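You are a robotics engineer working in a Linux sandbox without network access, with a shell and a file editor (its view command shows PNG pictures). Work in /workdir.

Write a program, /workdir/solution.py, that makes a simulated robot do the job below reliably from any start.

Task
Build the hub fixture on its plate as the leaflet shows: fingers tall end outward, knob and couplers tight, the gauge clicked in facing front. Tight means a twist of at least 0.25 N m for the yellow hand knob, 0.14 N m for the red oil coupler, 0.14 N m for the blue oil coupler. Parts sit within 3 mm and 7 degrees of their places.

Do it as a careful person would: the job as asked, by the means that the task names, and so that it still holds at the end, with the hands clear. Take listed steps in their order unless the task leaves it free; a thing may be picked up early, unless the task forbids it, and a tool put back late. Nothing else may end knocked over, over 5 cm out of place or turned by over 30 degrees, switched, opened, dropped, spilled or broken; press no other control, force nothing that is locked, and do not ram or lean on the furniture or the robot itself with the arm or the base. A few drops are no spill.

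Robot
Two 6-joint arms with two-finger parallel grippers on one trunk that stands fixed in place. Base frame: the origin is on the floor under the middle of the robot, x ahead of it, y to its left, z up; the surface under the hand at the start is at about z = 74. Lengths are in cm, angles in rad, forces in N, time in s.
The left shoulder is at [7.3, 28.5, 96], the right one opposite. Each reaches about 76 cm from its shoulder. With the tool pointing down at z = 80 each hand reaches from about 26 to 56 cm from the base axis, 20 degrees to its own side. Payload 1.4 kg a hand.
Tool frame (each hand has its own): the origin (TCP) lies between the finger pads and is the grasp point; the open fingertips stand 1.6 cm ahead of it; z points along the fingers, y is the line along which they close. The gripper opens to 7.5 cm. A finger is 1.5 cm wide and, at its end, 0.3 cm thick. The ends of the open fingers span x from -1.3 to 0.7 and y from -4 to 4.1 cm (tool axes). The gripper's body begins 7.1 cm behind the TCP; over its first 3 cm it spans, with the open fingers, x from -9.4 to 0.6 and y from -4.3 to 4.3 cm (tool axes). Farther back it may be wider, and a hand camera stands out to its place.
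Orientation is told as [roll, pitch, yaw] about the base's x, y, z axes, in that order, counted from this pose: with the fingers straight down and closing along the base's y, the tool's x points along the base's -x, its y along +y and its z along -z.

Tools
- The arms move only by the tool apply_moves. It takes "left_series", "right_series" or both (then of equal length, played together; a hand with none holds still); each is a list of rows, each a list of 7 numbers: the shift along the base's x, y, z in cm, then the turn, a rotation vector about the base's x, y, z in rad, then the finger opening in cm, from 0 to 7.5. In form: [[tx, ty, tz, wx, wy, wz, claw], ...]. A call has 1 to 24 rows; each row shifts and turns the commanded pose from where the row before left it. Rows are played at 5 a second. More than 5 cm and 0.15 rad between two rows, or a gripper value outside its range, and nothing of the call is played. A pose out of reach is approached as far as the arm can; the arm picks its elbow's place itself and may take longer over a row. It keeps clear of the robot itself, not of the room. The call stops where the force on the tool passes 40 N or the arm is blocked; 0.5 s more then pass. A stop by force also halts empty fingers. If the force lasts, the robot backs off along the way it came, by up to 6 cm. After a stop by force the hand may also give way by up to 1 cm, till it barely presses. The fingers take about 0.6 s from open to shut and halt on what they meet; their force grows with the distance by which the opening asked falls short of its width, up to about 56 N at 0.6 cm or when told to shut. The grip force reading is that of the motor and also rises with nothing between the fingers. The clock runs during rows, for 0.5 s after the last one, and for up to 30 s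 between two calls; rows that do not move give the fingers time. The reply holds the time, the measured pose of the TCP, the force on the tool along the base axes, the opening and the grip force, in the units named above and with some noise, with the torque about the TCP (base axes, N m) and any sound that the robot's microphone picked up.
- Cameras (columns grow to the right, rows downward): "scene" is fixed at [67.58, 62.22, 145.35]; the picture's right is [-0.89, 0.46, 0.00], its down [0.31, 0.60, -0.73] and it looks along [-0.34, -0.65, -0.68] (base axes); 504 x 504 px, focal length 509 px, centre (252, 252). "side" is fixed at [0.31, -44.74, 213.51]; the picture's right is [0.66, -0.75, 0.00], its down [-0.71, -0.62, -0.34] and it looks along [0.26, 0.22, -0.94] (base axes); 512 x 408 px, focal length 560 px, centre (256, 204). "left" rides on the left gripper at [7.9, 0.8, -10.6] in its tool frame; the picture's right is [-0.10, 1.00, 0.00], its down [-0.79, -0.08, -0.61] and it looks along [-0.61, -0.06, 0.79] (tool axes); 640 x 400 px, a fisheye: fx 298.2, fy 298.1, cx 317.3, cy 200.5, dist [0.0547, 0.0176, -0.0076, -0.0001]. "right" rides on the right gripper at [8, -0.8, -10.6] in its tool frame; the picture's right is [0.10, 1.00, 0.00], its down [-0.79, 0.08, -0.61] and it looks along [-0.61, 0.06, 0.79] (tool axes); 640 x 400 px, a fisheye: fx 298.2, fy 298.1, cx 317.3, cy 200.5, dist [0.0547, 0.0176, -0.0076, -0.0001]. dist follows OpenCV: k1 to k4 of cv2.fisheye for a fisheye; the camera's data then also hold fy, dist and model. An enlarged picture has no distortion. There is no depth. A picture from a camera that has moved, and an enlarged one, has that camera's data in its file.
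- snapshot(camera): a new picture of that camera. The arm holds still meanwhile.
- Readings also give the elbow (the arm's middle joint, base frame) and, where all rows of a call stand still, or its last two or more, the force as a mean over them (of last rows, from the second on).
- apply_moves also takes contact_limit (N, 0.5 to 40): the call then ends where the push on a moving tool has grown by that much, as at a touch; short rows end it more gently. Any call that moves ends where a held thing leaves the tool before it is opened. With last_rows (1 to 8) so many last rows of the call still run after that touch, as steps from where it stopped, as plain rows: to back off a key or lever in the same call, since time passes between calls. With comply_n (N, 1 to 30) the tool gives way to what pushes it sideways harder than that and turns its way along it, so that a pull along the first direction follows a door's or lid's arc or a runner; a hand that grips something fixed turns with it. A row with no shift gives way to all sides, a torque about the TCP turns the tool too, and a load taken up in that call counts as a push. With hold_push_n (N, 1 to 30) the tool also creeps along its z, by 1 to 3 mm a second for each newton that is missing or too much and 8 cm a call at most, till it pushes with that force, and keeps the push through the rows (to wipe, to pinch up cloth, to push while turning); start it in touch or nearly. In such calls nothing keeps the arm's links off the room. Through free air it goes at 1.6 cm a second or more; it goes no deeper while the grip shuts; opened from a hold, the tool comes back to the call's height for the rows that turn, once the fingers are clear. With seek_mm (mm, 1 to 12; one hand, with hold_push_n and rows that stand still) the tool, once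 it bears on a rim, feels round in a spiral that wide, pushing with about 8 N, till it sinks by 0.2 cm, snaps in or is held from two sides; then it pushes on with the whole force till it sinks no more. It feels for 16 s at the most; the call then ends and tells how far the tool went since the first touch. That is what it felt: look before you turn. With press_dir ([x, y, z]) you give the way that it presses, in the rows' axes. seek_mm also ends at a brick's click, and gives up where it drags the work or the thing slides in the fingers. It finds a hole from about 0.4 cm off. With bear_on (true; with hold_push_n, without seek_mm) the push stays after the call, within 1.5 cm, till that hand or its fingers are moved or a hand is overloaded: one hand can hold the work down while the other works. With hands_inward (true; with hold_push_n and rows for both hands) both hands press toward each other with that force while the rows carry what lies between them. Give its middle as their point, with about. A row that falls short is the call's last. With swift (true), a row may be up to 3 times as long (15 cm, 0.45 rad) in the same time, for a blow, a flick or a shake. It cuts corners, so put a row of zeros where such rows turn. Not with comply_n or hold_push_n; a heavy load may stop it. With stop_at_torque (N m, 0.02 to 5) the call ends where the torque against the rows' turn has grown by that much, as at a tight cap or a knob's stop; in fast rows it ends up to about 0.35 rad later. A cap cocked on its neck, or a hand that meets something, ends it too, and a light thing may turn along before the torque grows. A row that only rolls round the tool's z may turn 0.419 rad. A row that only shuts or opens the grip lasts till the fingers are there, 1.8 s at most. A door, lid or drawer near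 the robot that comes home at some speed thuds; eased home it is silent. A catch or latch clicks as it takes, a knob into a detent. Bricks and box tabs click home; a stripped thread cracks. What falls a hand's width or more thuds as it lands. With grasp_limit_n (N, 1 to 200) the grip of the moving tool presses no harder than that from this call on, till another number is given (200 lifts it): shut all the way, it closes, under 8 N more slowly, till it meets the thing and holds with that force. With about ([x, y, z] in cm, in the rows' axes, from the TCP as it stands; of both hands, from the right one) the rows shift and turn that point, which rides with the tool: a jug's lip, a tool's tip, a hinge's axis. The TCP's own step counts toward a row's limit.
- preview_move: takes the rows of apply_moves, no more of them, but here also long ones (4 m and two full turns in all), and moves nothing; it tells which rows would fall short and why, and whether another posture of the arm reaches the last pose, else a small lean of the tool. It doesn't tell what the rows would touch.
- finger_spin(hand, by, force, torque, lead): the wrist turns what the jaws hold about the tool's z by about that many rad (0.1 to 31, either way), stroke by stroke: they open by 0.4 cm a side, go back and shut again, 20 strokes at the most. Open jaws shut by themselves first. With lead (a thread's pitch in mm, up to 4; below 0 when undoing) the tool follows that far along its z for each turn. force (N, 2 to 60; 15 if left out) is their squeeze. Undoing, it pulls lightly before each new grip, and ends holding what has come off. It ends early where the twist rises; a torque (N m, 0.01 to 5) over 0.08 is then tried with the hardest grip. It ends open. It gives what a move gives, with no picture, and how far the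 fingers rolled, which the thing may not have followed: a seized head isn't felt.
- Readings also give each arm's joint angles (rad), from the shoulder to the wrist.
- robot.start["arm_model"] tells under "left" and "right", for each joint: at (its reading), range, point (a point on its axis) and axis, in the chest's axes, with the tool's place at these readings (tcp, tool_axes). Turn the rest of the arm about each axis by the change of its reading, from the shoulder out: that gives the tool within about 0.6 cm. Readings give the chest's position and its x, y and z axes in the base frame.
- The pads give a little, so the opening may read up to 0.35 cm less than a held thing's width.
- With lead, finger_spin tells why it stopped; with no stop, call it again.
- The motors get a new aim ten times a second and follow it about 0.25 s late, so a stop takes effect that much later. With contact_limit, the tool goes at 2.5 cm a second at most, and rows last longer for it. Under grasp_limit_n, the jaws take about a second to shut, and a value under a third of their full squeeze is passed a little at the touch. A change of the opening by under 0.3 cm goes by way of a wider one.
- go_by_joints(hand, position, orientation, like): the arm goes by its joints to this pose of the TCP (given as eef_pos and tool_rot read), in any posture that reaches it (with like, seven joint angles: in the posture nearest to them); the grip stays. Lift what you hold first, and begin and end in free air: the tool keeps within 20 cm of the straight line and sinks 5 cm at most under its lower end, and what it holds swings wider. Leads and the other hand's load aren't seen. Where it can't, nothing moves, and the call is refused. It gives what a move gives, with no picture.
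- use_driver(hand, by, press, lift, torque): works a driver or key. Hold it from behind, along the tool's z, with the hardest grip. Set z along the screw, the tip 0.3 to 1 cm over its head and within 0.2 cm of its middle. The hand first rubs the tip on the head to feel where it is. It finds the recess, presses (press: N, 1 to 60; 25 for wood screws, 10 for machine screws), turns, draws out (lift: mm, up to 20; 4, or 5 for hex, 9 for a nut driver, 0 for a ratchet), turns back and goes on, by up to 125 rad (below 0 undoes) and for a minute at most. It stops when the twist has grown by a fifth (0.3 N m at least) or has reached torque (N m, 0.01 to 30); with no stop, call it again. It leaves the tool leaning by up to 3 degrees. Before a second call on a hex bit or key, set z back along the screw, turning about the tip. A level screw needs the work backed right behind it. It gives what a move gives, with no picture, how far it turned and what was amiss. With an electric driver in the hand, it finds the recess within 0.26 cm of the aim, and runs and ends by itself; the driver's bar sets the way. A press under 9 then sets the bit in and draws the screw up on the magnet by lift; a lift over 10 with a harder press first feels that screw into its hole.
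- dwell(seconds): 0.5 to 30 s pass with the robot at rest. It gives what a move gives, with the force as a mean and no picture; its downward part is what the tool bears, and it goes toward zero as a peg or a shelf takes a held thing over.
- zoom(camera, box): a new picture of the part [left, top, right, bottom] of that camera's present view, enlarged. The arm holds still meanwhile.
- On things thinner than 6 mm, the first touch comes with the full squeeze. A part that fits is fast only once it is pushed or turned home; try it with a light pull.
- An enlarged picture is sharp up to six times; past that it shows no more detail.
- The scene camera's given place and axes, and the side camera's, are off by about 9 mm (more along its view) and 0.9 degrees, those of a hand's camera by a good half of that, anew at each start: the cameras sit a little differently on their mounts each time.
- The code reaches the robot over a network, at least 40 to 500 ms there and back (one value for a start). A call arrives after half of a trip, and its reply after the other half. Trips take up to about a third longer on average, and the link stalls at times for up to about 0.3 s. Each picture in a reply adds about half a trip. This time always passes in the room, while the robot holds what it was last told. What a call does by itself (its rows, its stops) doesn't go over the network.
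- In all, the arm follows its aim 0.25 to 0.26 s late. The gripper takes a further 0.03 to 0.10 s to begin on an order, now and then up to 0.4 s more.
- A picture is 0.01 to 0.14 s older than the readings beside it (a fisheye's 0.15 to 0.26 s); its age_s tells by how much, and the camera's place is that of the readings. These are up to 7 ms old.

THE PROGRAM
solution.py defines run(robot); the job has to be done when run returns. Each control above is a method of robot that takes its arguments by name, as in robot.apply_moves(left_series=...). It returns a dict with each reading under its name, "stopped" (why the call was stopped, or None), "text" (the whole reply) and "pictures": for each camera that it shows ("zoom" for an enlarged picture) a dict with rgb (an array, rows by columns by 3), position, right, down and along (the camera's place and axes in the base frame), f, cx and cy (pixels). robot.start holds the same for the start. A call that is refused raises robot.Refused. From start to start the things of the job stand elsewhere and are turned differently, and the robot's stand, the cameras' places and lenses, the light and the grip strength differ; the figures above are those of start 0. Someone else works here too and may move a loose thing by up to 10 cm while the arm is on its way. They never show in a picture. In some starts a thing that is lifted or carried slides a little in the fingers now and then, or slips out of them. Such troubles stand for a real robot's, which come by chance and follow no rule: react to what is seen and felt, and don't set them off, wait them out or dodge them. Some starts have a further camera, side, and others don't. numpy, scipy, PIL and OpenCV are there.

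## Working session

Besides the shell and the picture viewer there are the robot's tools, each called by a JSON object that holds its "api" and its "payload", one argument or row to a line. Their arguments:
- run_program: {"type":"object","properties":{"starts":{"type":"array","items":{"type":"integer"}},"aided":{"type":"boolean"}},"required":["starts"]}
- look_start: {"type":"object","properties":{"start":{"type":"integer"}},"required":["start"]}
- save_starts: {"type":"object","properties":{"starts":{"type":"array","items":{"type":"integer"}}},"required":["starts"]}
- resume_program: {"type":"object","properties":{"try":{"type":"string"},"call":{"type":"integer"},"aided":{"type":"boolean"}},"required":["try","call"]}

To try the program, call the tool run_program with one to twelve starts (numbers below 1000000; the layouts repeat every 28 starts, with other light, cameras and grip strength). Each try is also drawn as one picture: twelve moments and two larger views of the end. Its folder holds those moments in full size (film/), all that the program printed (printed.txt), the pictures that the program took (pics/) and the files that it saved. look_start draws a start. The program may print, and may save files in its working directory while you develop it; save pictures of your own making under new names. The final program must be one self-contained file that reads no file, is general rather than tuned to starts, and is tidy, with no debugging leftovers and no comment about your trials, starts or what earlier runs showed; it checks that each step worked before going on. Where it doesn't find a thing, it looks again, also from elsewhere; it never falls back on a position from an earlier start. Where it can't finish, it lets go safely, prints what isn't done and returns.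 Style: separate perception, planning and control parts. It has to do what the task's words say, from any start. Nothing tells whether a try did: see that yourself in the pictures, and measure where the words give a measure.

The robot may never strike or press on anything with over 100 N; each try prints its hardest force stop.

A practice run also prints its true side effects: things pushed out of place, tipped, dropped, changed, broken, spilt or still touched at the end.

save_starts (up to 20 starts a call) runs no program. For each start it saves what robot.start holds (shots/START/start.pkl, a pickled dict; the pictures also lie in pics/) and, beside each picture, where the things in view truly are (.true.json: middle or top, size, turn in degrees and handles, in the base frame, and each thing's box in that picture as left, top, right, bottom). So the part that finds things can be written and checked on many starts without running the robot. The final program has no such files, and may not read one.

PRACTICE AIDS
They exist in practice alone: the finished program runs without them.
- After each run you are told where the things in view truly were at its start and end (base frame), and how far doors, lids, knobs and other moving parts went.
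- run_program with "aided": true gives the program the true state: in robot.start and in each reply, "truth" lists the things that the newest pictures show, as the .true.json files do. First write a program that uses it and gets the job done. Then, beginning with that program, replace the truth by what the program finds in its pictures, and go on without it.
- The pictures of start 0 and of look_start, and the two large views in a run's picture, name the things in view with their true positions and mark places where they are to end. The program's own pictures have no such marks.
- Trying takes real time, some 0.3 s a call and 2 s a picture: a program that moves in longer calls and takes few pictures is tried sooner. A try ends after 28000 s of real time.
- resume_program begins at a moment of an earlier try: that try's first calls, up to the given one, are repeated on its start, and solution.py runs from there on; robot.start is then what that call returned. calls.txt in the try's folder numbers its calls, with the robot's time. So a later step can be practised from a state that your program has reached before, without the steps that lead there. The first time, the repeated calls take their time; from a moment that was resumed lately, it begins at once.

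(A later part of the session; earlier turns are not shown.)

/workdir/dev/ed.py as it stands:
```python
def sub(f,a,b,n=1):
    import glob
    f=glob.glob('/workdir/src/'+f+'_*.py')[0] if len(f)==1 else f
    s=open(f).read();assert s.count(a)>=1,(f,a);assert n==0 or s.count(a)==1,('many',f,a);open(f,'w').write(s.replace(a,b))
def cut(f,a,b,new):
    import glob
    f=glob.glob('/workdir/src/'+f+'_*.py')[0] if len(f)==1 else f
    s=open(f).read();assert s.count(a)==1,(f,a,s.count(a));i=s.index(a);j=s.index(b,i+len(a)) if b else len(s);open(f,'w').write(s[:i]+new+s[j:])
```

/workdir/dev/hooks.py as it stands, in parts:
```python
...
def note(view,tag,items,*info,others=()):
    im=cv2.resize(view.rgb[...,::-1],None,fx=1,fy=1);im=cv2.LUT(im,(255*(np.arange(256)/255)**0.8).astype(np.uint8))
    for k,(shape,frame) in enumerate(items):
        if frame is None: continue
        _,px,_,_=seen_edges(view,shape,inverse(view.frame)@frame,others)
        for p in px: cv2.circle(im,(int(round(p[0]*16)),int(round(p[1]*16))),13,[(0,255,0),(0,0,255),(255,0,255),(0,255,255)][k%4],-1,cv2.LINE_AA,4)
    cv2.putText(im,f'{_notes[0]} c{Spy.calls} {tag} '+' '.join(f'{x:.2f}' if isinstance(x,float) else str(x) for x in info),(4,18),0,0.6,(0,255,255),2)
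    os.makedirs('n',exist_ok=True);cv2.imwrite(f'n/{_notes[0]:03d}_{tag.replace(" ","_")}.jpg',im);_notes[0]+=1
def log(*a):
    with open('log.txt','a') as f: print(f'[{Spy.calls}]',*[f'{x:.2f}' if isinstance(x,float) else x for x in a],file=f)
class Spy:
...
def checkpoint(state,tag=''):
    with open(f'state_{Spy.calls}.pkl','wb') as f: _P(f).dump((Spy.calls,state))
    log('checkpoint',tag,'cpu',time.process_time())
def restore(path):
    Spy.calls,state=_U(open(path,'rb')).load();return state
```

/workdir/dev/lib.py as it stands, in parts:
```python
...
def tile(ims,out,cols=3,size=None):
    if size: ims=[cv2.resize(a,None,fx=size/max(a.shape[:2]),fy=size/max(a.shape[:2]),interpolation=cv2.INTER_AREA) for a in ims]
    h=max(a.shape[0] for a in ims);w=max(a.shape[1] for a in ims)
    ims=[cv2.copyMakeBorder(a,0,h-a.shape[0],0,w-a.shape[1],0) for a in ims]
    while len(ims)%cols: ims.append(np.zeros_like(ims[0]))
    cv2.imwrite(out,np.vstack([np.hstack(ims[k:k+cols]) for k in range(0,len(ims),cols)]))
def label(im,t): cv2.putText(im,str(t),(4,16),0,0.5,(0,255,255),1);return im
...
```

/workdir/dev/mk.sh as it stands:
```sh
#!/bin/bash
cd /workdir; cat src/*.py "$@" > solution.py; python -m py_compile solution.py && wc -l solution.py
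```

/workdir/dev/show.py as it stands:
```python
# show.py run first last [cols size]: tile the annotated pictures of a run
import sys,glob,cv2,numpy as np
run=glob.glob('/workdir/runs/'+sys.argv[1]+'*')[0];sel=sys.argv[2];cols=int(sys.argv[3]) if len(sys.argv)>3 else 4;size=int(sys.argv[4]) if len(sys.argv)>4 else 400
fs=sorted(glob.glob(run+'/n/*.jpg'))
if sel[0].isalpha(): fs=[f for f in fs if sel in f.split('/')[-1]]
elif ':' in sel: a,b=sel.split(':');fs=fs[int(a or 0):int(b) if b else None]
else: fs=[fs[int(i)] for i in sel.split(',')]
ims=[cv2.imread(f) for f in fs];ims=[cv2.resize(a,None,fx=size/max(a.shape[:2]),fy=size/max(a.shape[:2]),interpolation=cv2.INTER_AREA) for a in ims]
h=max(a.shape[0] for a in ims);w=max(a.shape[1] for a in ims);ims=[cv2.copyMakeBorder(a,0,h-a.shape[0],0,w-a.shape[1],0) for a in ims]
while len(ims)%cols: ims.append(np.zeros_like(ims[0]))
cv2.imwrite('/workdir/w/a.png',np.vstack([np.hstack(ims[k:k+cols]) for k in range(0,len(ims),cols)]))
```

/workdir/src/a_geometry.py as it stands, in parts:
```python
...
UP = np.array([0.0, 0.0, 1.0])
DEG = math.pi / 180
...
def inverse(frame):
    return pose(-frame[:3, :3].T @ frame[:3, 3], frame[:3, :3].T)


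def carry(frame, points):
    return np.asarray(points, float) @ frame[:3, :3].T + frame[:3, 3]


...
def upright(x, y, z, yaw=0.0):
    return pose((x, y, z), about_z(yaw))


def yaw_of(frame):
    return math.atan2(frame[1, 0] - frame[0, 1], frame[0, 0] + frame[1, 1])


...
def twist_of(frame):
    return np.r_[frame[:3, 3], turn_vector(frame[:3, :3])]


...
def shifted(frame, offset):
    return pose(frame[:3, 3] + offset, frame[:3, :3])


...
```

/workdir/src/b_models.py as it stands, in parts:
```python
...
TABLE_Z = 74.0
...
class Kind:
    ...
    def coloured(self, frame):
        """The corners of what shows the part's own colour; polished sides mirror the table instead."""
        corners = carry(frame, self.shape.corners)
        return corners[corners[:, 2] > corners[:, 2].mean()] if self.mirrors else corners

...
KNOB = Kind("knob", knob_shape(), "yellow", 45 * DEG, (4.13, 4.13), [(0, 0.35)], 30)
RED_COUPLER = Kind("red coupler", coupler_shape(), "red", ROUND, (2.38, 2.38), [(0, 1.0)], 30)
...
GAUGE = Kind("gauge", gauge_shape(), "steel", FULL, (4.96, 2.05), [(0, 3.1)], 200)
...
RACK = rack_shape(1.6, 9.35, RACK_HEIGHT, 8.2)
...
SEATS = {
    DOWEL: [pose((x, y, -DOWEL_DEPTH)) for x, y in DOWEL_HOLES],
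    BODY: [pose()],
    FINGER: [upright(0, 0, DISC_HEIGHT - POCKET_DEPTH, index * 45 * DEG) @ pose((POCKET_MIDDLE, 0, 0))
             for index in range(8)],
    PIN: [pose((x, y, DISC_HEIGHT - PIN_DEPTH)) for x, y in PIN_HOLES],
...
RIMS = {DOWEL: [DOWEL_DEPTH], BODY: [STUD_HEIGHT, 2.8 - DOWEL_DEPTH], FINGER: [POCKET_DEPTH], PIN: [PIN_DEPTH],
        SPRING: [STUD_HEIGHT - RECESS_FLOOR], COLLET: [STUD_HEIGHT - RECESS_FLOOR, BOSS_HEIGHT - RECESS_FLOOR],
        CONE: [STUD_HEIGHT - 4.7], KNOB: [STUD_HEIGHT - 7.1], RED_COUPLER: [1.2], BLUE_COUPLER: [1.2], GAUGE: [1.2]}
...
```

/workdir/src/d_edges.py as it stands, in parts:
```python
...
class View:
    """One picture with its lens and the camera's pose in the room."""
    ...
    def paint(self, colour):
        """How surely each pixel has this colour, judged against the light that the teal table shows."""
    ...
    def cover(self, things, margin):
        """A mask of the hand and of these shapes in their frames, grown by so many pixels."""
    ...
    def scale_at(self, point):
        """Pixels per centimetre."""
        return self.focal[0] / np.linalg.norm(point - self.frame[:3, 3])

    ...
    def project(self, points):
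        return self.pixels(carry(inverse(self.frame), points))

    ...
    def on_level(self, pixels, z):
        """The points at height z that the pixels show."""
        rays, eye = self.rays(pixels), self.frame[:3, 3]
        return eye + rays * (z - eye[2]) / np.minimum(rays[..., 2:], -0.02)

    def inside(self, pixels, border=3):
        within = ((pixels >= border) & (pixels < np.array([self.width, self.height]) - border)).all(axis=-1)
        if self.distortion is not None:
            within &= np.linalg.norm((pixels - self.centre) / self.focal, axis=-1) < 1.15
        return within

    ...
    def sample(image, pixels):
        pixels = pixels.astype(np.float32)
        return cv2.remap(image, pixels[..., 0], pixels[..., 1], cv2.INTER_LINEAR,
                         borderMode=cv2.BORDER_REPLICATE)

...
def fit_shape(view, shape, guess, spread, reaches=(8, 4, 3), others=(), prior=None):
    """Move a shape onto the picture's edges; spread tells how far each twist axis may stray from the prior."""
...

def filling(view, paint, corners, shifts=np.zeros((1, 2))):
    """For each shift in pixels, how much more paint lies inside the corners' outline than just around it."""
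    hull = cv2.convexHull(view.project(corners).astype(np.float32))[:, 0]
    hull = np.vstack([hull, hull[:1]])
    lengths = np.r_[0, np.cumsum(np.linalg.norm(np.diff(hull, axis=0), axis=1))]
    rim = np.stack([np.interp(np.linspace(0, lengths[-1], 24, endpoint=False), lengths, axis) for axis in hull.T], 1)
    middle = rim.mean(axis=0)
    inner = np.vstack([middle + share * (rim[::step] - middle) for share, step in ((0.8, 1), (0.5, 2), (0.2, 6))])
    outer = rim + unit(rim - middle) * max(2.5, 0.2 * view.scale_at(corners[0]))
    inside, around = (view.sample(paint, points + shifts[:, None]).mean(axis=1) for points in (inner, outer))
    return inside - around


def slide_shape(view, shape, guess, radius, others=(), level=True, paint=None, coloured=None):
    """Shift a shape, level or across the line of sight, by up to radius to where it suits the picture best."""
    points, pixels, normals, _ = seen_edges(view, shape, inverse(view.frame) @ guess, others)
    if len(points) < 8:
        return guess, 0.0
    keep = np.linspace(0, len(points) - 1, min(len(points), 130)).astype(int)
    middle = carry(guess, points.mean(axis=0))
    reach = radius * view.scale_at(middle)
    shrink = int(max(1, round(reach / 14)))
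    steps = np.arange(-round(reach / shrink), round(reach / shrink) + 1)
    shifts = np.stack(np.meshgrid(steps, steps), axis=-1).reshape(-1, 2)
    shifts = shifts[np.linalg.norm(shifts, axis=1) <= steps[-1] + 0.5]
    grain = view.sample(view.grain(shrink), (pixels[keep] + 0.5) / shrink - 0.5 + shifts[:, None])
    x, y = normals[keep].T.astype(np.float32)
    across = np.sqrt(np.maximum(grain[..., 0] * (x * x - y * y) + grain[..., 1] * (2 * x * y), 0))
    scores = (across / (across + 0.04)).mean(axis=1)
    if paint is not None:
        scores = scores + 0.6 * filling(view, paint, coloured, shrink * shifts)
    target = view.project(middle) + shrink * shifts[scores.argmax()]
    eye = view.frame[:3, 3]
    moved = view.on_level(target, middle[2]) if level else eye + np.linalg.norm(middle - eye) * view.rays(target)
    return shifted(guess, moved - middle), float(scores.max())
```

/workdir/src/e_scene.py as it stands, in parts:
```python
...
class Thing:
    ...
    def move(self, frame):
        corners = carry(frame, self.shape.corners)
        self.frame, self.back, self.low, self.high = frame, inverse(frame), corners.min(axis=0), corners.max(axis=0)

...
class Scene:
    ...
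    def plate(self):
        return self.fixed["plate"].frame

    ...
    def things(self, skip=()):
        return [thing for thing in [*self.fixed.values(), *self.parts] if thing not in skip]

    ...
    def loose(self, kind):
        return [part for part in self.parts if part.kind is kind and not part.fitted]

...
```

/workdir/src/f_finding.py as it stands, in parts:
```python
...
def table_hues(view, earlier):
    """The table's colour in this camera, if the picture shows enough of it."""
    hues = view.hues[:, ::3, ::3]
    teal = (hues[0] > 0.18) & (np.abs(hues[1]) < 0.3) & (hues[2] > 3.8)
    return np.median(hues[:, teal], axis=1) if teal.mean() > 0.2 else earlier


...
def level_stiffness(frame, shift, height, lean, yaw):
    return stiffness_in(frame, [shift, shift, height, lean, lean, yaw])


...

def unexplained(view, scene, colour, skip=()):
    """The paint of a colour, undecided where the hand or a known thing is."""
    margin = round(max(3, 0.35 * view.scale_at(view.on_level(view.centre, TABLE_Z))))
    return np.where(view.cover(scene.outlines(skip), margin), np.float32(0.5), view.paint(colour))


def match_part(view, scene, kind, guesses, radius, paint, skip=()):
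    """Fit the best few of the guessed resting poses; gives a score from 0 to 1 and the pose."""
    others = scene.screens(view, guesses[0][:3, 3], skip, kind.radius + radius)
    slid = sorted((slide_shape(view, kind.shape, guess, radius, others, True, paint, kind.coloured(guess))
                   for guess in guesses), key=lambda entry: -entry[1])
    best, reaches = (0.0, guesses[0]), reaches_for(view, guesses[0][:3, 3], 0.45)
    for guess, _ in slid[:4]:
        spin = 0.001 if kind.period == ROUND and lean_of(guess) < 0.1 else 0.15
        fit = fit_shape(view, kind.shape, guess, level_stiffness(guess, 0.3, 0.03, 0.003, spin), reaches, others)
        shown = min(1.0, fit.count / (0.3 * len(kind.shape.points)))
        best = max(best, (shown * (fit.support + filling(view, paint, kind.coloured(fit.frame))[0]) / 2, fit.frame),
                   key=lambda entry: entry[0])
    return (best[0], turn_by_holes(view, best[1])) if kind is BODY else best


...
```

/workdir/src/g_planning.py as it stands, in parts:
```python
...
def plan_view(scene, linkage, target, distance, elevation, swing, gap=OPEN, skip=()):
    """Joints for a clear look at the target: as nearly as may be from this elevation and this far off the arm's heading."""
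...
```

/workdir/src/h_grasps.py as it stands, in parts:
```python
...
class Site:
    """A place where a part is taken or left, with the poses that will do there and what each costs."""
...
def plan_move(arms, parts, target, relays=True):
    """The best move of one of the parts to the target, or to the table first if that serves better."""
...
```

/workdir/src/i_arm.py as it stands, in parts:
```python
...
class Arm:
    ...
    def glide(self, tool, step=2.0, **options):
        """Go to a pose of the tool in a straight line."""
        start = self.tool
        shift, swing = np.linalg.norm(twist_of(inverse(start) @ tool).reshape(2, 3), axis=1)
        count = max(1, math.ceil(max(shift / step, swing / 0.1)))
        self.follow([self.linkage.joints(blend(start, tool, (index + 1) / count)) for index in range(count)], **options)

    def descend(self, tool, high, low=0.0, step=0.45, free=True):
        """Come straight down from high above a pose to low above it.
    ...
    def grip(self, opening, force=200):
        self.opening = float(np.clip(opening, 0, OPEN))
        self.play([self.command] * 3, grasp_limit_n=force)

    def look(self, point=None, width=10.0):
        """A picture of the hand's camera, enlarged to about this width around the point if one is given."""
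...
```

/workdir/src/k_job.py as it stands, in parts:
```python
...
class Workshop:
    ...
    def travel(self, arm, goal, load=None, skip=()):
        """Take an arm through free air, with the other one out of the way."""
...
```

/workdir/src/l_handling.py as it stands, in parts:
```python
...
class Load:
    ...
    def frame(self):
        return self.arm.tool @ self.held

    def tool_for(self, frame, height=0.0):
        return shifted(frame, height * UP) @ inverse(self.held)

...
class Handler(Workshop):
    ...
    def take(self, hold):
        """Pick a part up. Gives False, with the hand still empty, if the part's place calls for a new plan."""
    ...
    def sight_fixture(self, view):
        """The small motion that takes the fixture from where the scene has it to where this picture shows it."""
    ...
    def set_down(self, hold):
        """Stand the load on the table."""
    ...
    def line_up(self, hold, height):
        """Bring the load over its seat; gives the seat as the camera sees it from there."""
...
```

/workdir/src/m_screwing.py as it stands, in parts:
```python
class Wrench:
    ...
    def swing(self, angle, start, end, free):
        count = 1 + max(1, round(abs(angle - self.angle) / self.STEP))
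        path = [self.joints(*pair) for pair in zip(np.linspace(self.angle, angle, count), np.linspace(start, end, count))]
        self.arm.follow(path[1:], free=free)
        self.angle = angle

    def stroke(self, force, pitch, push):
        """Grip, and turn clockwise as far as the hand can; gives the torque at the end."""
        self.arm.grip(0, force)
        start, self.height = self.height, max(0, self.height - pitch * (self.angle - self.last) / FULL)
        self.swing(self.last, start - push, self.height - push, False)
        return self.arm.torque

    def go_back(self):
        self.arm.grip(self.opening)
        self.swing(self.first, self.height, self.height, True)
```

```bash
cd /workdir && cut -c1-190 runs/029_start0/log.txt | grep -v base
```

```text
[290] == plan knob 0.85 left 5.93 tilt 32.00 0.00 direct
[294] refind knob 0.6993975 [-0.191 -0.54  -0.021  0.001  0.001 -0.017]
[296]   at grasp [ 0.067 -0.039  0.054] [ 0.278  0.058 -0.043]
[297] gripped knob 4.07 27.40
[298] lifted [-0.041 -0.075  0.06 ] [0.0, 0.5, -2.0]
[299] held 0.69 143 [ 0.047 -0.056 -0.016] [-0.108  0.404  0.047] 4.07
[302] held 0.85 145 [ 0.036 -0.05  -0.01 ] [-0.038  0.416 -0.007] 4.07
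[302] offset [-0.137  0.454  3.543  0.007 -0.005  0.006]
[303]   dab 2.30 [0. 0.] [ 0.039  0.016 -0.628] [ 0.137  0.017 -0.075] [0.0, 0.4, 0.5]
[304] down [-0.022 -0.024  1.019  0.004  0.002 -0.001] [0.  0.4 6.7] [ 0.1   0.12 -0.04]
[304] span 45.00 -45.00
[306] stroke 0 45.00 1.00 gap 4.06 grip at [-0.022  0.     1.019] end [0.12  0.139 1.056] 0.55 [-2.9  2.5 -0.6] [-0.02 -0.19  0.08]
[310] stroke 1 135.00 0.96 gap 4.06 grip at [0.084 0.048 1.028] end [0.125 0.063 1.047] 0.73 [-2.9  2.5  0.4] [0.11 0.03 0.07]
[314] stroke 2 225.00 0.93 gap 4.09 grip at [ 0.135 -0.127  0.956] end [0.103 0.057 0.798] 0.93 [-2.4  2.2  1.3] [0.06 0.09 0.03]
[318] stroke 3 315.00 0.89 gap 4.08 grip at [-0.095  0.087  0.852] end [0.126 0.278 0.457] 0.98 [-2.   1.   0.1] [0.14 0.1  0.08]
[322] stroke 4 405.00 0.85 gap 4.09 grip at [0.006 0.038 0.919] end [0.111 0.18  0.869] 0.84 [-6.9  5.  -0.8] [-0.06 -0.19  0.08]
[326] stroke 5 495.00 0.81 gap 4.08 grip at [-0.054 -0.038  0.774] end [0.093 0.255 0.735] 0.57 [-3.6  2.9 -0.3] [-0.02 -0.13  0.04]
[329]    seen 0.74 [-0.104 -0.021  7.989] -42.96
[331] stroke 6 585.00 0.78 gap 4.07 grip at [ 0.162 -0.075  0.816] end [0.108 0.002 0.788] 0.72 [-5.2  2.9  0.1] [-0.1  -0.24  0.08]
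[335] stroke 7 675.00 0.74 gap 4.10 grip at [-0.029 -0.056  0.753] end [0.11  0.191 0.676] 0.39 [-3.3  2.2  0.2] [ 0.05 -0.01  0.05]
[339] stroke 8 765.00 0.70 gap 4.05 grip at [-0.009  0.08   0.625] end [0.118 0.165 0.614] 0.50 [-1.3  0.3  0.6] [-0.02 -0.12  0.12]
[343] stroke 9 855.00 0.66 gap 4.06 grip at [-0.132 -0.117  0.705] end [0.121 0.334 0.716] 0.56 [-4.   2.7 -0.5] [-0.06 -0.24  0.05]
[347] stroke 10 945.00 0.63 gap 4.08 grip at [-0.022  0.064  0.705] end [0.096 0.332 0.464] 0.73 [-1.4  1.9  1.4] [ 0.   -0.05  0.03]
[351] stroke 11 1035.00 0.59 gap 4.08 grip at [-0.061  0.055  0.604] end [0.09  0.192 0.477] 0.91 [-2.5  1.6  0. ] [0.11 0.13 0.04]
[354]    seen 0.73 [-0.096 -0.007  7.761] -42.27
[356] stroke 12 1125.00 0.55 gap 4.07 grip at [0.034 0.046 0.574] end [0.101 0.2   0.407] 0.99 [-3.2  3.6 -0.3] [0.06 0.04 0.07]
[360] stroke 13 1215.00 0.51 gap 4.11 grip at [ 0.056 -0.113  0.548] end [0.134 0.153 0.375] 0.73 [-4.2  2.2  0.1] [-0.04 -0.12  0.07]
[364] stroke 14 1305.00 0.48 gap 4.12 grip at [0.023 0.052 0.362] end [0.105 0.159 0.216] 1.08 [-2.9  3.5  0.3] [-0.02 -0.04  0.08]
[368] stroke 15 1395.00 0.44 gap 4.08 grip at [0.007 0.004 0.352] end [0.129 0.121 0.417] 0.85 [-3.1  2.6  0.2] [0.01 0.04 0.08]
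[372] stroke 16 1485.00 0.40 gap 4.10 grip at [0.123 0.132 0.43 ] end [0.096 0.155 0.285] 0.73 [-3.2  2.5  0.3] [-0.07 -0.16  0.07]
[376] stroke 17 1575.00 0.36 gap 4.09 grip at [-0.107  0.035  0.374] end [0.099 0.239 0.237] 0.89 [-5.   2.9 -0.6] [-0.07 -0.21  0.09]
[379]    seen 0.66 [-0.044 -0.009  7.54 ] -40.45
[381] stroke 18 1665.00 0.33 gap 4.11 grip at [-0.014 -0.039  0.395] end [0.112 0.237 0.367] 0.91 [-3.1  3.2  0.6] [-0.05 -0.17  0.07]
[385] stroke 19 1755.00 0.29 gap 4.07 grip at [0.037 0.084 0.433] end [0.081 0.087 0.307] 0.91 [-3.4  2.5  0.3] [0.05 0.16 0.04]
[389] stroke 20 1845.00 0.25 gap 4.13 grip at [ 0.042 -0.04   0.219] end [0.114 0.143 0.174] 0.55 [-3.3  2.9  1.7] [-0.06 -0.12  0.05]
[393] stroke 21 1935.00 0.21 gap 4.11 grip at [-0.035 -0.01   0.192] end [0.129 0.143 0.176] 0.53 [-2.2  1.8  1.1] [ 0.   -0.18  0.05]
[397] stroke 22 2025.00 0.18 gap 4.13 grip at [ 0.053 -0.057  0.214] end [0.023 0.034 0.194] 0.49 [-2.2  2.   1.4] [-0.09 -0.09  0.07]
[401] stroke 23 2115.00 0.14 gap 4.10 grip at [0.001 0.033 0.08 ] end [0.057 0.148 0.185] 0.73 [-2.6  1.7  0.6] [-0.03 -0.16  0.03]
[404]    seen 0.64 [-0.086 -0.016  7.334] -39.26
[406] stroke 24 2205.00 0.10 gap 4.04 grip at [ 0.033 -0.023  0.143] end [ 0.119 -0.388  0.086] 1.59 [-6.   2.9  1. ] [-0.03 -0.12  0.21]
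[410] stroke 25 2295.00 0.06 gap 4.02 grip at [ 0.002 -0.135  0.083] end [ 0.098  0.265 -0.104] 1.56 [-3.9  2.9  1.3] [-0.02 -0.19  0.16]
[414] stroke 26 2385.00 0.03 gap 4.02 grip at [0.099 0.082 0.065] end [ 0.084  0.032 -0.012] 1.37 [-4.   3.7  0.5] [ 0.   -0.03  0.23]
[418] stroke 27 2475.00 0 gap 4.07 grip at [-0.049 -0.026  0.094] end [ 0.094  0.23  -0.037] 1.68 [-4.8  1.9  0.7] [ 0.05 -0.05  0.17]
[422] stroke 28 2565.00 0 gap 4.05 grip at [-0.095  0.008 -0.16 ] end [ 0.117  0.198 -0.065] 1.48 [-3.6  2.7  0. ] [ 0.02 -0.02  0.18]
[426] stroke 29 2655.00 0 gap 4.06 grip at [-0.009 -0.011  0.02 ] end [ 0.136 -0.073 -0.144] 1.59 [-3.5  1.3 -0.2] [ 0.02 -0.04  0.23]
[429]    seen 0.59 [-0.154 -0.065  7.333] -35.06
[431] stroke 30 2745.00 0 gap 4.05 grip at [ 0.039  0.064 -0.045] end [ 0.126 -0.541 -0.025] 0.77 [-4.2  1.2 -0.2] [ 0.03 -0.13  0.15]
[435] stroke 31 2835.00 0 gap 4.07 grip at [ 0.144 -0.005 -0.056] end [ 0.108  0.638 -0.117] 1.79 [-6.3  4.8  1.5] [ 0.04 -0.17  0.15]
[439] stroke 32 2925.00 0 gap 4.06 grip at [-0.033  0.002  0.034] end [ 0.134 -0.271  0.029] 1.58 [-1.8 -0.2 -0.2] [ 0.   -0.04  0.25]
[443] stroke 33 3015.00 0 gap 4.06 grip at [-0.015 -0.014  0.069] end [0.094 0.018 0.024] 1.65 [-2.4  1.7  0.8] [ 0.07 -0.1   0.2 ]
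[448]    seen 0.58 [-0.161 -0.062  7.333] -35.08
[448] checkpoint  cpu 7.48
```

```bash
cd /workdir && cat > dev/e11.py <<'E'
def ft(arm): return np.array(arm.reply[arm.side+'_ft_force']),np.array(arm.reply[arm.side+'_wrist_torque'])
def see(w,arm,kind,guess):
    sc=w.scene;v=arm.look(guess[:3,3],12);d=w.sight_fixture(v)
    f=fit_shape(v,kind.shape,d@guess,level_stiffness(guess,0.1,0.3,0.01,0.2),(24,12,6,4,3));note(v,'knob',[(kind.shape,f.frame)],f.support)
    q=inverse(d@sc.plate)@f.frame;log('   seen',f.support,q[:3,3],yaw_of(q)/DEG)
def run(robot):
    Spy.robot=robot;w,W=restore('/workdir/runs/029_start0/state_448.pkl');sc=w.scene;arm=W.arm;load=W.load;seat=W.seat
    for force in (30,200):
        arm.grip(0,force);log('grip',arm.gap,arm.reply[arm.side+'_finger_force'],*ft(arm))
        for d in (2,2,2,2,4,4,8,8,8,16,16,16):
            W.swing(W.angle-d*DEG,0,0,False)
            log(force,W.angle/DEG,(yaw_of(inverse(seat)@load.frame)-W.angle)/DEG,arm.gap,*ft(arm),(arm.command-arm.joints)[3:], arm.reply['text'][-60:] if 'sound' in arm.reply['text'] or 'crack' in arm.reply['text'] else '')
        W.go_back();see(w,arm,KNOB,seat)
    for k in range(3):
        t=W.stroke(200,0,0);log('stroke',t,*ft(arm));txt=arm.reply['text'];W.go_back();see(w,arm,KNOB,seat)
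    log(txt);log(list(arm.reply))
    arm.glide(shifted(arm.tool,6*UP));w.load=None;load.part.move(sc.plate@SEATS[KNOB][0]);load.part.fitted=True;checkpoint(w)
E
dev/mk.sh dev/hooks.py dev/e11.py
```

```text
1910 solution.py
```

{"api": "resume_program", "payload": {
  "try": "029_start0",
  "call": 448
}}

```text
start 0: the program crashed; ended at 920 s after 34 calls; force stops 0; side effects: fix knob is still touched; picture: runs/030_start0/film.png
truly, at the start (base frame, cm): steel dowel middle [28.8, 6.6, 75.4], turned -17.0 degrees; brass stop pin middle [45.6, -33.4, 75.8], turned -6.0 degrees; steel dowel middle [22.0, -18.0, 75.4], turned -93.0 degrees; brass stop pin middle [30.8, -23.5, 75.8], turned 180.0 degrees; grey fixture body middle [48.6, 5.1, 75.6], turned -166.0 degrees; rest finger middle [34.0, -31.8, 75.7], turned 1.0 degrees; rest finger middle [33.2, -36.9, 75.7], turned -18.0 degrees; rest finger middle [39.8, -36.3, 75.7], turned 3.0 degrees; rest finger middle [40.5, -43.6, 75.7], turned -32.0 degrees; rest finger middle [55.4, -23.9, 75.7], turned -10.0 degrees; rest finger middle [50.1, -37.9, 75.7], turned -26.0 degrees; rest finger middle [58.2, -37.8, 75.7], turned 16.0 degrees; rest finger middle [49.3, -47.5, 75.7], turned -27.0 degrees; red spring middle [33.0, 10.3, 75.1], turned 8.0 degrees; slotted collet middle [50.1, 30.3, 75.7], turned 132.0 degrees; black spreader cone middle [23.1, -9.5, 75.2], turned -97.0 degrees
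truly, at the end (base frame, cm): steel dowel middle [44.6, -16.1, 76.0], turned -62.0 degrees; brass stop pin middle [32.6, -15.3, 74.7], turned 180.0 degrees; steel dowel middle [40.4, -5.9, 76.0], turned -96.0 degrees; brass stop pin middle [47.6, -8.9, 78.5], turned 177.0 degrees; grey fixture body middle [42.5, -11.0, 77.6], turned -90.0 degrees; rest finger middle [34.0, -31.8, 75.7], turned 1.0 degrees; rest finger middle [47.0, -11.0, 78.3], turned 1.0 degrees; rest finger middle [39.8, -36.3, 75.7], turned 3.0 degrees; rest finger middle [45.7, -7.8, 78.3], turned 45.0 degrees; rest finger middle [55.4, -23.9, 75.7], turned -10.0 degrees; rest finger middle [50.1, -37.9, 75.7], turned -26.0 degrees; rest finger middle [58.2, -37.8, 75.7], turned 16.0 degrees; rest finger middle [49.3, -47.5, 75.7], turned -27.0 degrees; slotted collet middle [42.5, -11.0, 80.1], turned 83.0 degrees; black spreader cone middle [42.5, -11.0, 81.9], turned 7.0 degrees; yellow hand knob middle [42.5, -11.0, 84.0], turned -164.0 degrees
Traceback (most recent call last):
  File "solution.py", line 1908, in run
    t=W.stroke(200,0,0);log('stroke',t,*ft(arm));txt=arm.reply['text'];W.go_back();see(w,arm,KNOB,seat)
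  File "solution.py", line 1847, in stroke
    self.swing(self.last, start - push, self.height - push, False)
    ~~~~~~~~~~^^^^^^^^^^^^^^^^^^^^^^^^^^^^^^^^^^^^^^^^^^^^^^^^^^^^
  File "solution.py", line 1840, in swing
    self.arm.follow(path[1:], free=free)
    ~~~~~~~~~~~~~~~^^^^^^^^^^^^^^^^^^^^^
  File "solution.py", line 1430, in follow
    self.play(commands + commands[-1:], **options)
    ~~~~~~~~~^^^^^^^^^^^^^^^^^^^^^^^^^^^^^^^^^^^^^
  File "solution.py", line 1417, in play
    raise Trouble(self.reply["stopped"])
<run_path>.Trouble: stopped in row 13 (left hand): the held thing left the tool; the commanded pose is now the measured one
```

```bash
cd /workdir && cut -c1-400 runs/030_start0/log.txt | grep -v "] base"
```

```text
[449] grip 4.02 27.10 [ 3.5 -4.   0.3] [ 0.29  0.16 -0.01]
[450] 30 43.00 1.48 3.98 [ 1.8 -4.2 -0.3] [-0.08 -0.12  0.16] [-0.014 -0.02  -0.023] 
[451] 30 41.00 1.96 3.99 [ 0.9 -3.5 -0.1] [-0.06 -0.07  0.27] [-0.001 -0.026 -0.032] 
[452] 30 39.00 2.37 3.96 [ 0.7 -2.3  0.4] [-0.22 -0.06  0.28] [-0.003 -0.027 -0.041] 
[453] 30 37.00 3.27 3.96 [ 0.6 -3.3  1.2] [-0.18 -0.05  0.51] [-0.016 -0.032 -0.058] 
[454] 30 33.00 3.61 3.98 [ 1.2 -4.3  0.5] [0.18 0.02 0.67] [-0.013 -0.034 -0.063] 
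[455] 30 29.00 4.60 3.98 [ 2.  -3.6 -0.9] [-0.08 -0.01  0.71] [-0.017 -0.044 -0.08 ] 
[456] 30 21.00 4.59 4.06 [ 0.5 -3.2  0. ] [0.2  0.07 0.8 ] [ 0.001 -0.042 -0.077] 
[457] 30 13.00 4.29 4.06 [ 2.  -4.4 -0.1] [0.05 0.07 0.63] [ 0.02  -0.044 -0.069] 
[458] 30 5.00 3.91 4.04 [ 1.7 -4.2  0.9] [0.24 0.   0.69] [ 0.033 -0.042 -0.062] 
[459] 30 -11.00 4.24 4.04 [-1.7 -0.9  0.2] [ 0.07 -0.1   0.7 ] [ 0.035 -0.043 -0.07 ] 
[460] 30 -27.00 1.96 4.01 [-2.1  1.4  0.2] [0.01 0.06 0.29] [ 0.022 -0.023 -0.031] 
[461] 30 -43.00 3.68 4.05 [-3.3  0.   0.3] [ 0.07 -0.09  0.65] [ 0.04  -0.029 -0.069] 
[464]    seen 0.77 [-0.082 -0.023  7.304] -35.04
[465] grip 4.08 55.70 [ 1.2 -0.6  0.2] [0.52 0.2  0.08]
[466] 200 43.00 1.93 4.07 [ 0.8 -4.9 -0.6] [0.51 0.01 0.47] [-0.022 -0.021 -0.03 ] 
[467] 200 41.00 3.21 4.07 [ 1.8 -3.6  1.4] [ 0.11 -0.04  0.51] [-0.02  -0.033 -0.055] 
[468] 200 39.00 3.70 4.07 [ 0.7 -2.8  0. ] [0.22 0.   0.72] [-0.014 -0.032 -0.064] 
[469] 200 37.00 3.78 4.03 [ 1.1 -4.1  1.3] [0.03 0.05 0.65] [-0.018 -0.029 -0.066] 
[470] 200 33.00 3.20 3.99 [ 0.3 -3.6  2.1] [-0.09  0.03  0.53] [-0.013 -0.03  -0.055] 
[471] 200 29.00 3.86 3.95 [-0.1 -3.   1.7] [-0.07 -0.03  0.68] [-0.025 -0.033 -0.068] 
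[472] 200 21.00 5.56 3.96 [-2.7 -0.5  0.2] [ 0.19 -0.13  1.03] [-0.018 -0.047 -0.095] 
[473] 200 13.00 6.92 3.96 [-1.  -5.3  1.3] [ 0.33 -0.08  1.38] [-0.018 -0.058 -0.118] 
[474] 200 5.00 7.70 3.99 [-1.4 -4.8  1.8] [ 0.35 -0.09  1.39] [-0.008 -0.064 -0.13 ] 
[475] 200 -11.00 4.08 4.05 [-2.6 -0.1  1.1] [ 0.11 -0.13  0.69] [ 0.031 -0.041 -0.064] 
[476] 200 -27.00 7.37 4.00 [-4.9  0.   0.6] [ 0.16 -0.18  1.3 ] [ 0.026 -0.06  -0.122] 
[477] 200 -43.00 4.27 3.97 [-6.3  3.7  1.2] [ 0.12 -0.32  0.65] [ 0.003 -0.041 -0.063] 
[480]    seen 0.67 [-0.099 -0.025  7.308] -51.65
[482]   stopped: apply_moves stopped in row 13 (left hand): the held thing left the tool; the commanded pose is now the measured one
```

```bash
cd /workdir && cat > dev/e11.py <<'E'
def ft(arm): return np.array(arm.reply[arm.side+'_ft_force']),np.array(arm.reply[arm.side+'_wrist_torque'])
def do(w,kind,seat):
    sc=w.scene;gates=RIMS[kind]
    for attempt in range(5):
        target=Site(sc,kind,sc.plate@seat,max(4,gates[0]+2.5),care=1.0)
        m=plan_move(w.arms,sc.loose(kind),target);log('== plan',kind.name,m.cost,m.take.arm.side,m.take.opening,'tilt',math.acos(min(1,-(m.leave.frame@m.leave.grip.tool)[2,2]))/DEG,m.take.grip.cost,'direct' if m.leave.site is target else 'relay')
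        if not w.take(m.take): continue
        if m.leave.site is not target: w.set_down(m.leave);continue
        return m
def see(w,arm,kind,guess):
    sc=w.scene;v=arm.look(guess[:3,3]+UP,12);d=w.sight_fixture(v)
    f=fit_shape(v,kind.shape,d@guess,level_stiffness(guess,0.1,0.3,0.01,0.2),(24,12,6,4,3));note(v,'seen',[(kind.shape,f.frame)],f.support)
    q=inverse(d@sc.plate)@f.frame;log('   seen',f.support,q[:3,3],yaw_of(q)/DEG)
def run(robot):
    Spy.robot=robot;w,W=restore('/workdir/runs/029_start0/state_448.pkl');sc=w.scene;arm=W.arm;load=W.load
    arm.glide(shifted(arm.tool,6*UP));w.load=None;load.part.move(sc.plate@SEATS[KNOB][0]);load.part.fitted=True
    arm=w.arms[0];g=sc.loose(GAUGE)[0]
    for sw,el in ((-90,55),(90,55),(0,80)):
        j=plan_view(sc,arm.linkage,g.middle,20,el*DEG,sw*DEG,skip=[g]);w.travel(arm,j)
        v=arm.look(g.middle,10);note(v,'gauge',[(GAUGE.shape,g.frame),(RACK,sc.fixed['rack'].frame)])
    checkpoint(w)
    m=do(w,RED_COUPLER,SEATS[RED_COUPLER][0]);arm=m.take.arm;load=w.load
    seat=w.line_up(m.leave,1.2);checkpoint((w,seat))
    for z in (0.4,-0.4):
        arm.descend(load.tool_for(seat),1.9,z,free=False);log('down',z,twist_of(inverse(seat)@load.frame),*ft(arm))
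    note(arm.look(seat[:3,3]+UP,8),'dab',[(load.kind.shape,load.frame)])
E
dev/mk.sh dev/hooks.py dev/e11.py
```

```text
1919 solution.py
```

{"api": "resume_program", "payload": {
  "try": "029_start0",
  "call": 448
}}

```text
start 0: the program crashed; ended at 902 s after 11 calls; force stops 0; side effects: none; picture: runs/031_start0/film.png
truly, at the start (base frame, cm): steel dowel middle [28.8, 6.6, 75.4], turned -17.0 degrees; brass stop pin middle [45.6, -33.4, 75.8], turned -6.0 degrees; steel dowel middle [22.0, -18.0, 75.4], turned -93.0 degrees; brass stop pin middle [30.8, -23.5, 75.8], turned 180.0 degrees; grey fixture body middle [48.6, 5.1, 75.6], turned -166.0 degrees; rest finger middle [34.0, -31.8, 75.7], turned 1.0 degrees; rest finger middle [33.2, -36.9, 75.7], turned -18.0 degrees; rest finger middle [39.8, -36.3, 75.7], turned 3.0 degrees; rest finger middle [40.5, -43.6, 75.7], turned -32.0 degrees; rest finger middle [55.4, -23.9, 75.7], turned -10.0 degrees; rest finger middle [50.1, -37.9, 75.7], turned -26.0 degrees; rest finger middle [58.2, -37.8, 75.7], turned 16.0 degrees; rest finger middle [49.3, -47.5, 75.7], turned -27.0 degrees; red spring middle [33.0, 10.3, 75.1], turned 8.0 degrees; slotted collet middle [50.1, 30.3, 75.7], turned 132.0 degrees; black spreader cone middle [23.1, -9.5, 75.2], turned -97.0 degrees
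truly, at the end (base frame, cm): steel dowel middle [44.6, -16.1, 76.0], turned -62.0 degrees; brass stop pin middle [32.6, -15.3, 74.7], turned 180.0 degrees; steel dowel middle [40.4, -5.9, 76.0], turned -96.0 degrees; brass stop pin middle [47.6, -8.9, 78.5], turned 177.0 degrees; grey fixture body middle [42.5, -11.0, 77.6], turned -90.0 degrees; rest finger middle [34.0, -31.8, 75.7], turned 1.0 degrees; rest finger middle [47.0, -11.0, 78.3], turned 1.0 degrees; rest finger middle [39.8, -36.3, 75.7], turned 3.0 degrees; rest finger middle [45.7, -7.8, 78.3], turned 45.0 degrees; rest finger middle [55.4, -23.9, 75.7], turned -10.0 degrees; rest finger middle [50.1, -37.9, 75.7], turned -26.0 degrees; rest finger middle [58.2, -37.8, 75.7], turned 16.0 degrees; rest finger middle [49.3, -47.5, 75.7], turned -27.0 degrees; slotted collet middle [42.5, -11.0, 80.1], turned 83.0 degrees; black spreader cone middle [42.5, -11.0, 81.9], turned 7.0 degrees; yellow hand knob middle [42.5, -11.0, 84.0], turned -139.0 degrees
Traceback (most recent call last):
  File "solution.py", line 1915, in run
    m=do(w,RED_COUPLER,SEATS[RED_COUPLER][0]);arm=m.take.arm;load=w.load
  File "solution.py", line 1900, in do
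    if not w.take(m.take): continue
           ~~~~~~^^^^^^^^
  File "solution.py", line 1664, in take
    self.refind(arm, part)
    ~~~~~~~~~~~^^^^^^^^^^^
  File "solution.py", line 1655, in refind
    raise Trouble(f"the {kind.name} is not where it was")
<run_path>.Trouble: the red coupler is not where it was
```

```bash
cd /workdir && r=$(ls runs | tail -1); echo $r; cut -c1-200 runs/$r/log.txt; python dev/show.py $r : 4 420
```

```text
031_start0
[457] checkpoint  cpu 2.02
[457] == plan red coupler 0.05 right 4.18 tilt 0.00 0.00 direct
[459] refind red coupler 0.2599576 [-0.115  0.058  0.017  0.001  0.001 -0.   ]
```

View /workdir/w/a.png

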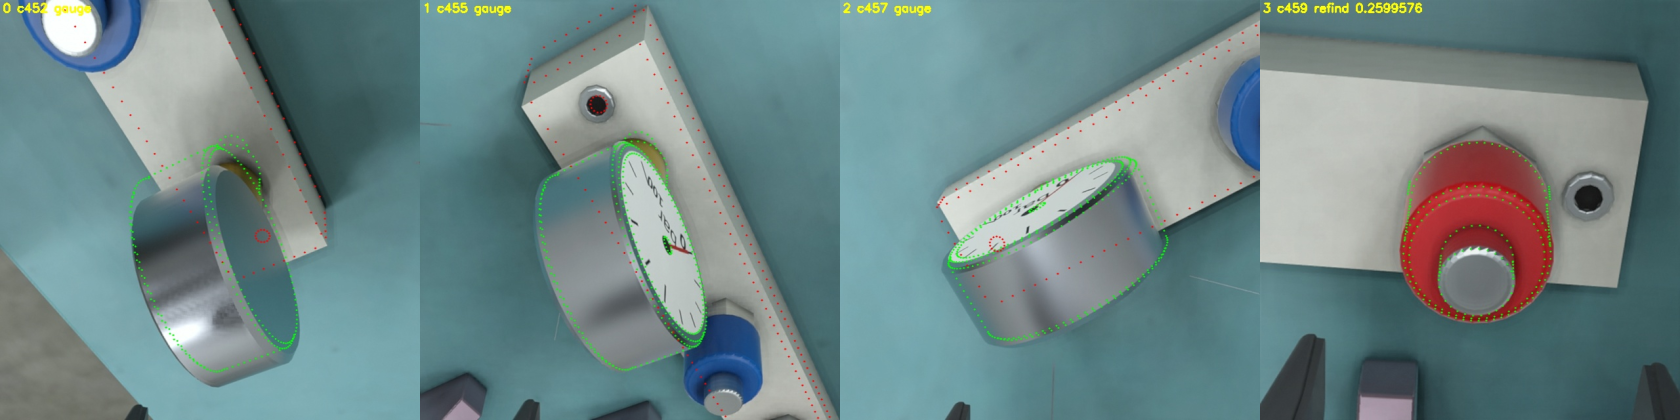

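```bash
cd /workdir && cat > w/t.py <<'E'
exec(open('/workdir/dev/lib.py').read())
ims=[]
for s in range(28):
    d=json.load(open(f'/workdir/shots/{s}/pics/000_scene.true.json'))
    pl=pickle.load(open('/workdir/w/plates.pkl','rb'))
    if s==0: print(type(pl),pl[0] if not isinstance(pl,dict) else list(pl.items())[0])
    P=pl[s]; P=P if np.shape(P)==(4,4) else upright(P[0],P[1],76,P[2] if len(P)>2 else 0)
    g=carry(P,(-14.85,-31.65,4))
    for cam in ('right','side','scene'):
        f=f'/workdir/shots/{s}/pics/000_{cam}'
        if not os.path.exists(f+'.png') : continue
        p=pickle.load(open(f'/workdir/shots/{s}/start.pkl','rb'))['pictures'][cam];v=View(p)
        px=v.project(g)
        if cam=='right' and v.inside(px,25):
            r=int(5*v.scale_at(g));x,y=px.astype(int);im=cv2.copyMakeBorder(v.rgb[...,::-1],r,r,r,r,0)[y:y+2*r,x:x+2*r]
            ims.append(label(cv2.resize(im,(170,170)),f'{s} {yaw_of(P)/DEG:.0f}'))
tile(ims,'/workdir/w/a.png',9)
E
python w/t.py
```

```text
<class 'dict'> (0, array([ 43.744, -13.099,   0.676]))Traceback (most recent call last):
  File "/workdir/w/t.py", line 7, in <module>
    P=pl[s]; P=P if np.shape(P)==(4,4) else upright(P[0],P[1],76,P[2] if len(P)>2 else 0)
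      ~~^^^
KeyError: 1
```

View /workdir/w/a.png

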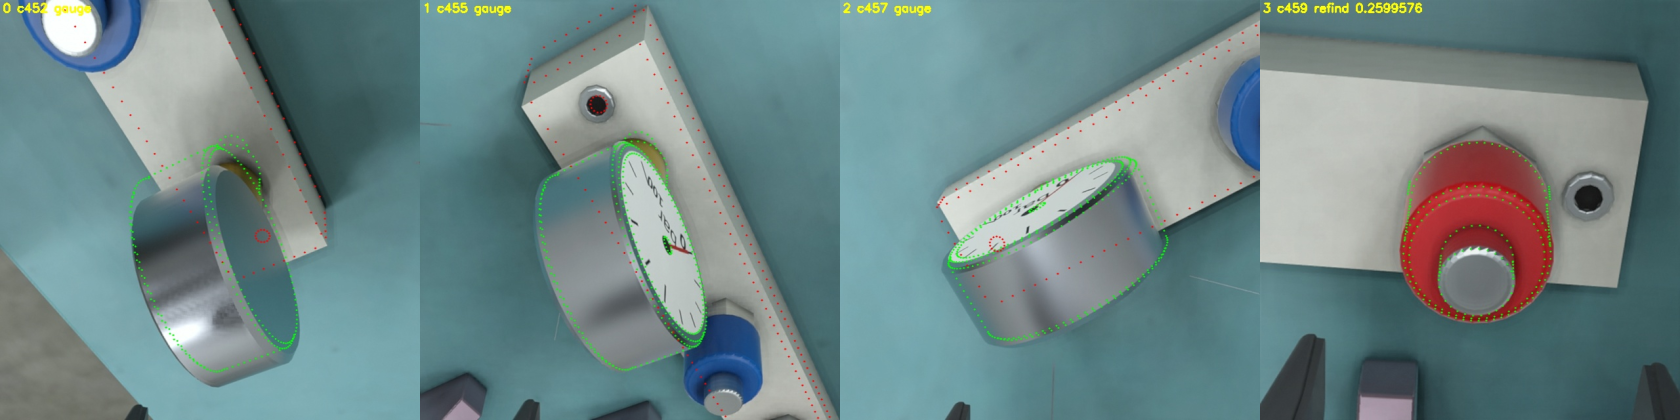

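```bash
cd /workdir && cat > w/t.py <<'E'
exec(open('/workdir/dev/lib.py').read())
ims=[]
for s in range(28):
    p=pickle.load(open(f'/workdir/shots/{s}/start.pkl','rb'))['pictures']['right'];v=View(p);v.table_hues=table_hues(v,np.float32((0.42,0.04,4.9)))
    m=(v.paint('blue')>0.9).astype(np.uint8);n,l,st,c=cv2.connectedComponentsWithStats(m)
    c=[(st[i,4],c[i]) for i in range(1,n) if 25<st[i,4]<1500 and v.on_level(c[i],77)[0]>20]
    if not c: continue
    x,y=max(c,key=lambda e:e[0])[1].astype(int);r=100;im=cv2.copyMakeBorder(v.rgb[...,::-1],r,r,r,r,0)[y:y+2*r,x:x+2*r]
    ims.append(label(im.copy(),s))
tile(ims,'/workdir/w/a.png',8)
E
python w/t.py
```

```text
(no output)
```

View /workdir/w/a.png

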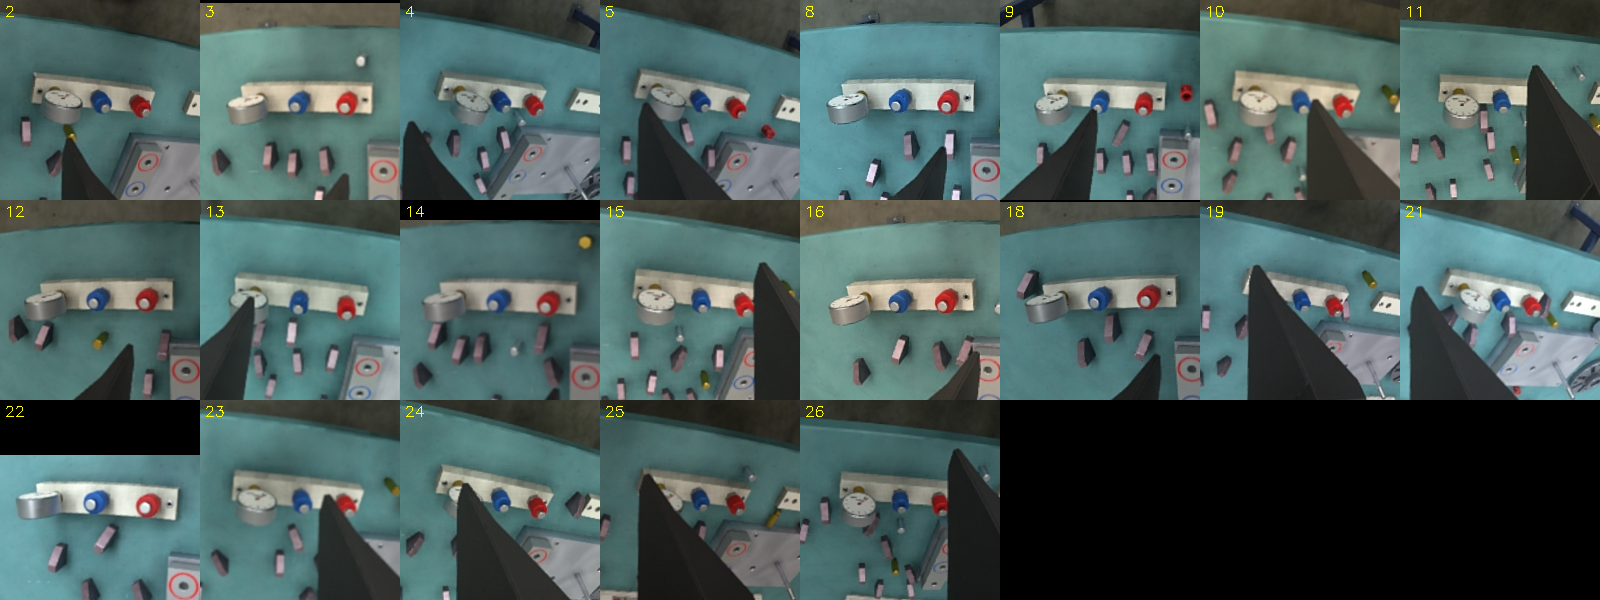

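```bash
cd /workdir && python - <<'E'
exec(open('dev/ed.py').read())
cut('d','def filling(','    hull = cv2.convexHull','''def filling(view, paint, corners, shifts=np.zeros((1, 2))):
    """For each shift in pixels, the mean paint inside the corners' outline, and that just around it."""
''')
sub('d','''    inside, around = (view.sample(paint, points + shifts[:, None]).mean(axis=1) for points in (inner, outer))
    return inside - around''','''    return np.array([view.sample(paint, points + shifts[:, None]).mean(axis=1) for points in (inner, outer)])''')
sub('d','0.6 * filling(view, paint, coloured, shrink * shifts)','(0.6, -0.6) @ filling(view, paint, coloured, shrink * shifts)')
cut('f','def unexplained(','def match_part(','''def lookalikes(scene, colour, skip=()):
    """The known things that may show this colour."""
    vivid = colour in ("yellow", "red", "blue")
    return [(thing.shape, thing.frame) for thing in scene.things(skip) if not vivid or thing is scene.fixed.get("leaflet")
            or thing.kind and colour in (thing.kind.colour, "yellow" * (thing.kind is GAUGE))]


def unexplained(view, scene, colour, skip=()):
    """The paint of a colour, undecided where the hand or a known thing that may have this colour is."""
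    margin = round(max(3, 0.35 * view.scale_at(view.on_level(view.centre, TABLE_Z))))
    return np.where(view.cover(lookalikes(scene, colour, skip), margin), np.float32(0.5), view.paint(colour))


''')
sub('f','''        best = max(best, (shown * (fit.support + filling(view, paint, kind.coloured(fit.frame))[0]) / 2, fit.frame),
                   key=lambda entry: entry[0])''','''        (inside, around), decided = (filling(view, image, kind.coloured(fit.frame))[:, 0] for image in (paint, telling))
        score = shown * (fit.support + inside - around) / (1 + max(0.2, decided.mean()))
        best = max(best, (score, fit.frame), key=lambda entry: entry[0])''')
sub('f','''    for guess, _ in slid[:4]:''','''    telling = (paint != 0.5).astype(np.float32)
    for guess, _ in slid[:4]:''')
s=open('dev/e11.py').read()
i=s.index("    Spy.robot=robot;");j=s.index("    m=do(w,RED")
open('dev/e11.py','w').write(s[:i]+"    Spy.robot=robot;w=restore('/workdir/runs/031_start0/state_457.pkl');sc=w.scene\n"+s[j:])
E
dev/mk.sh dev/hooks.py dev/e11.py
```

```text
1921 solution.py
```

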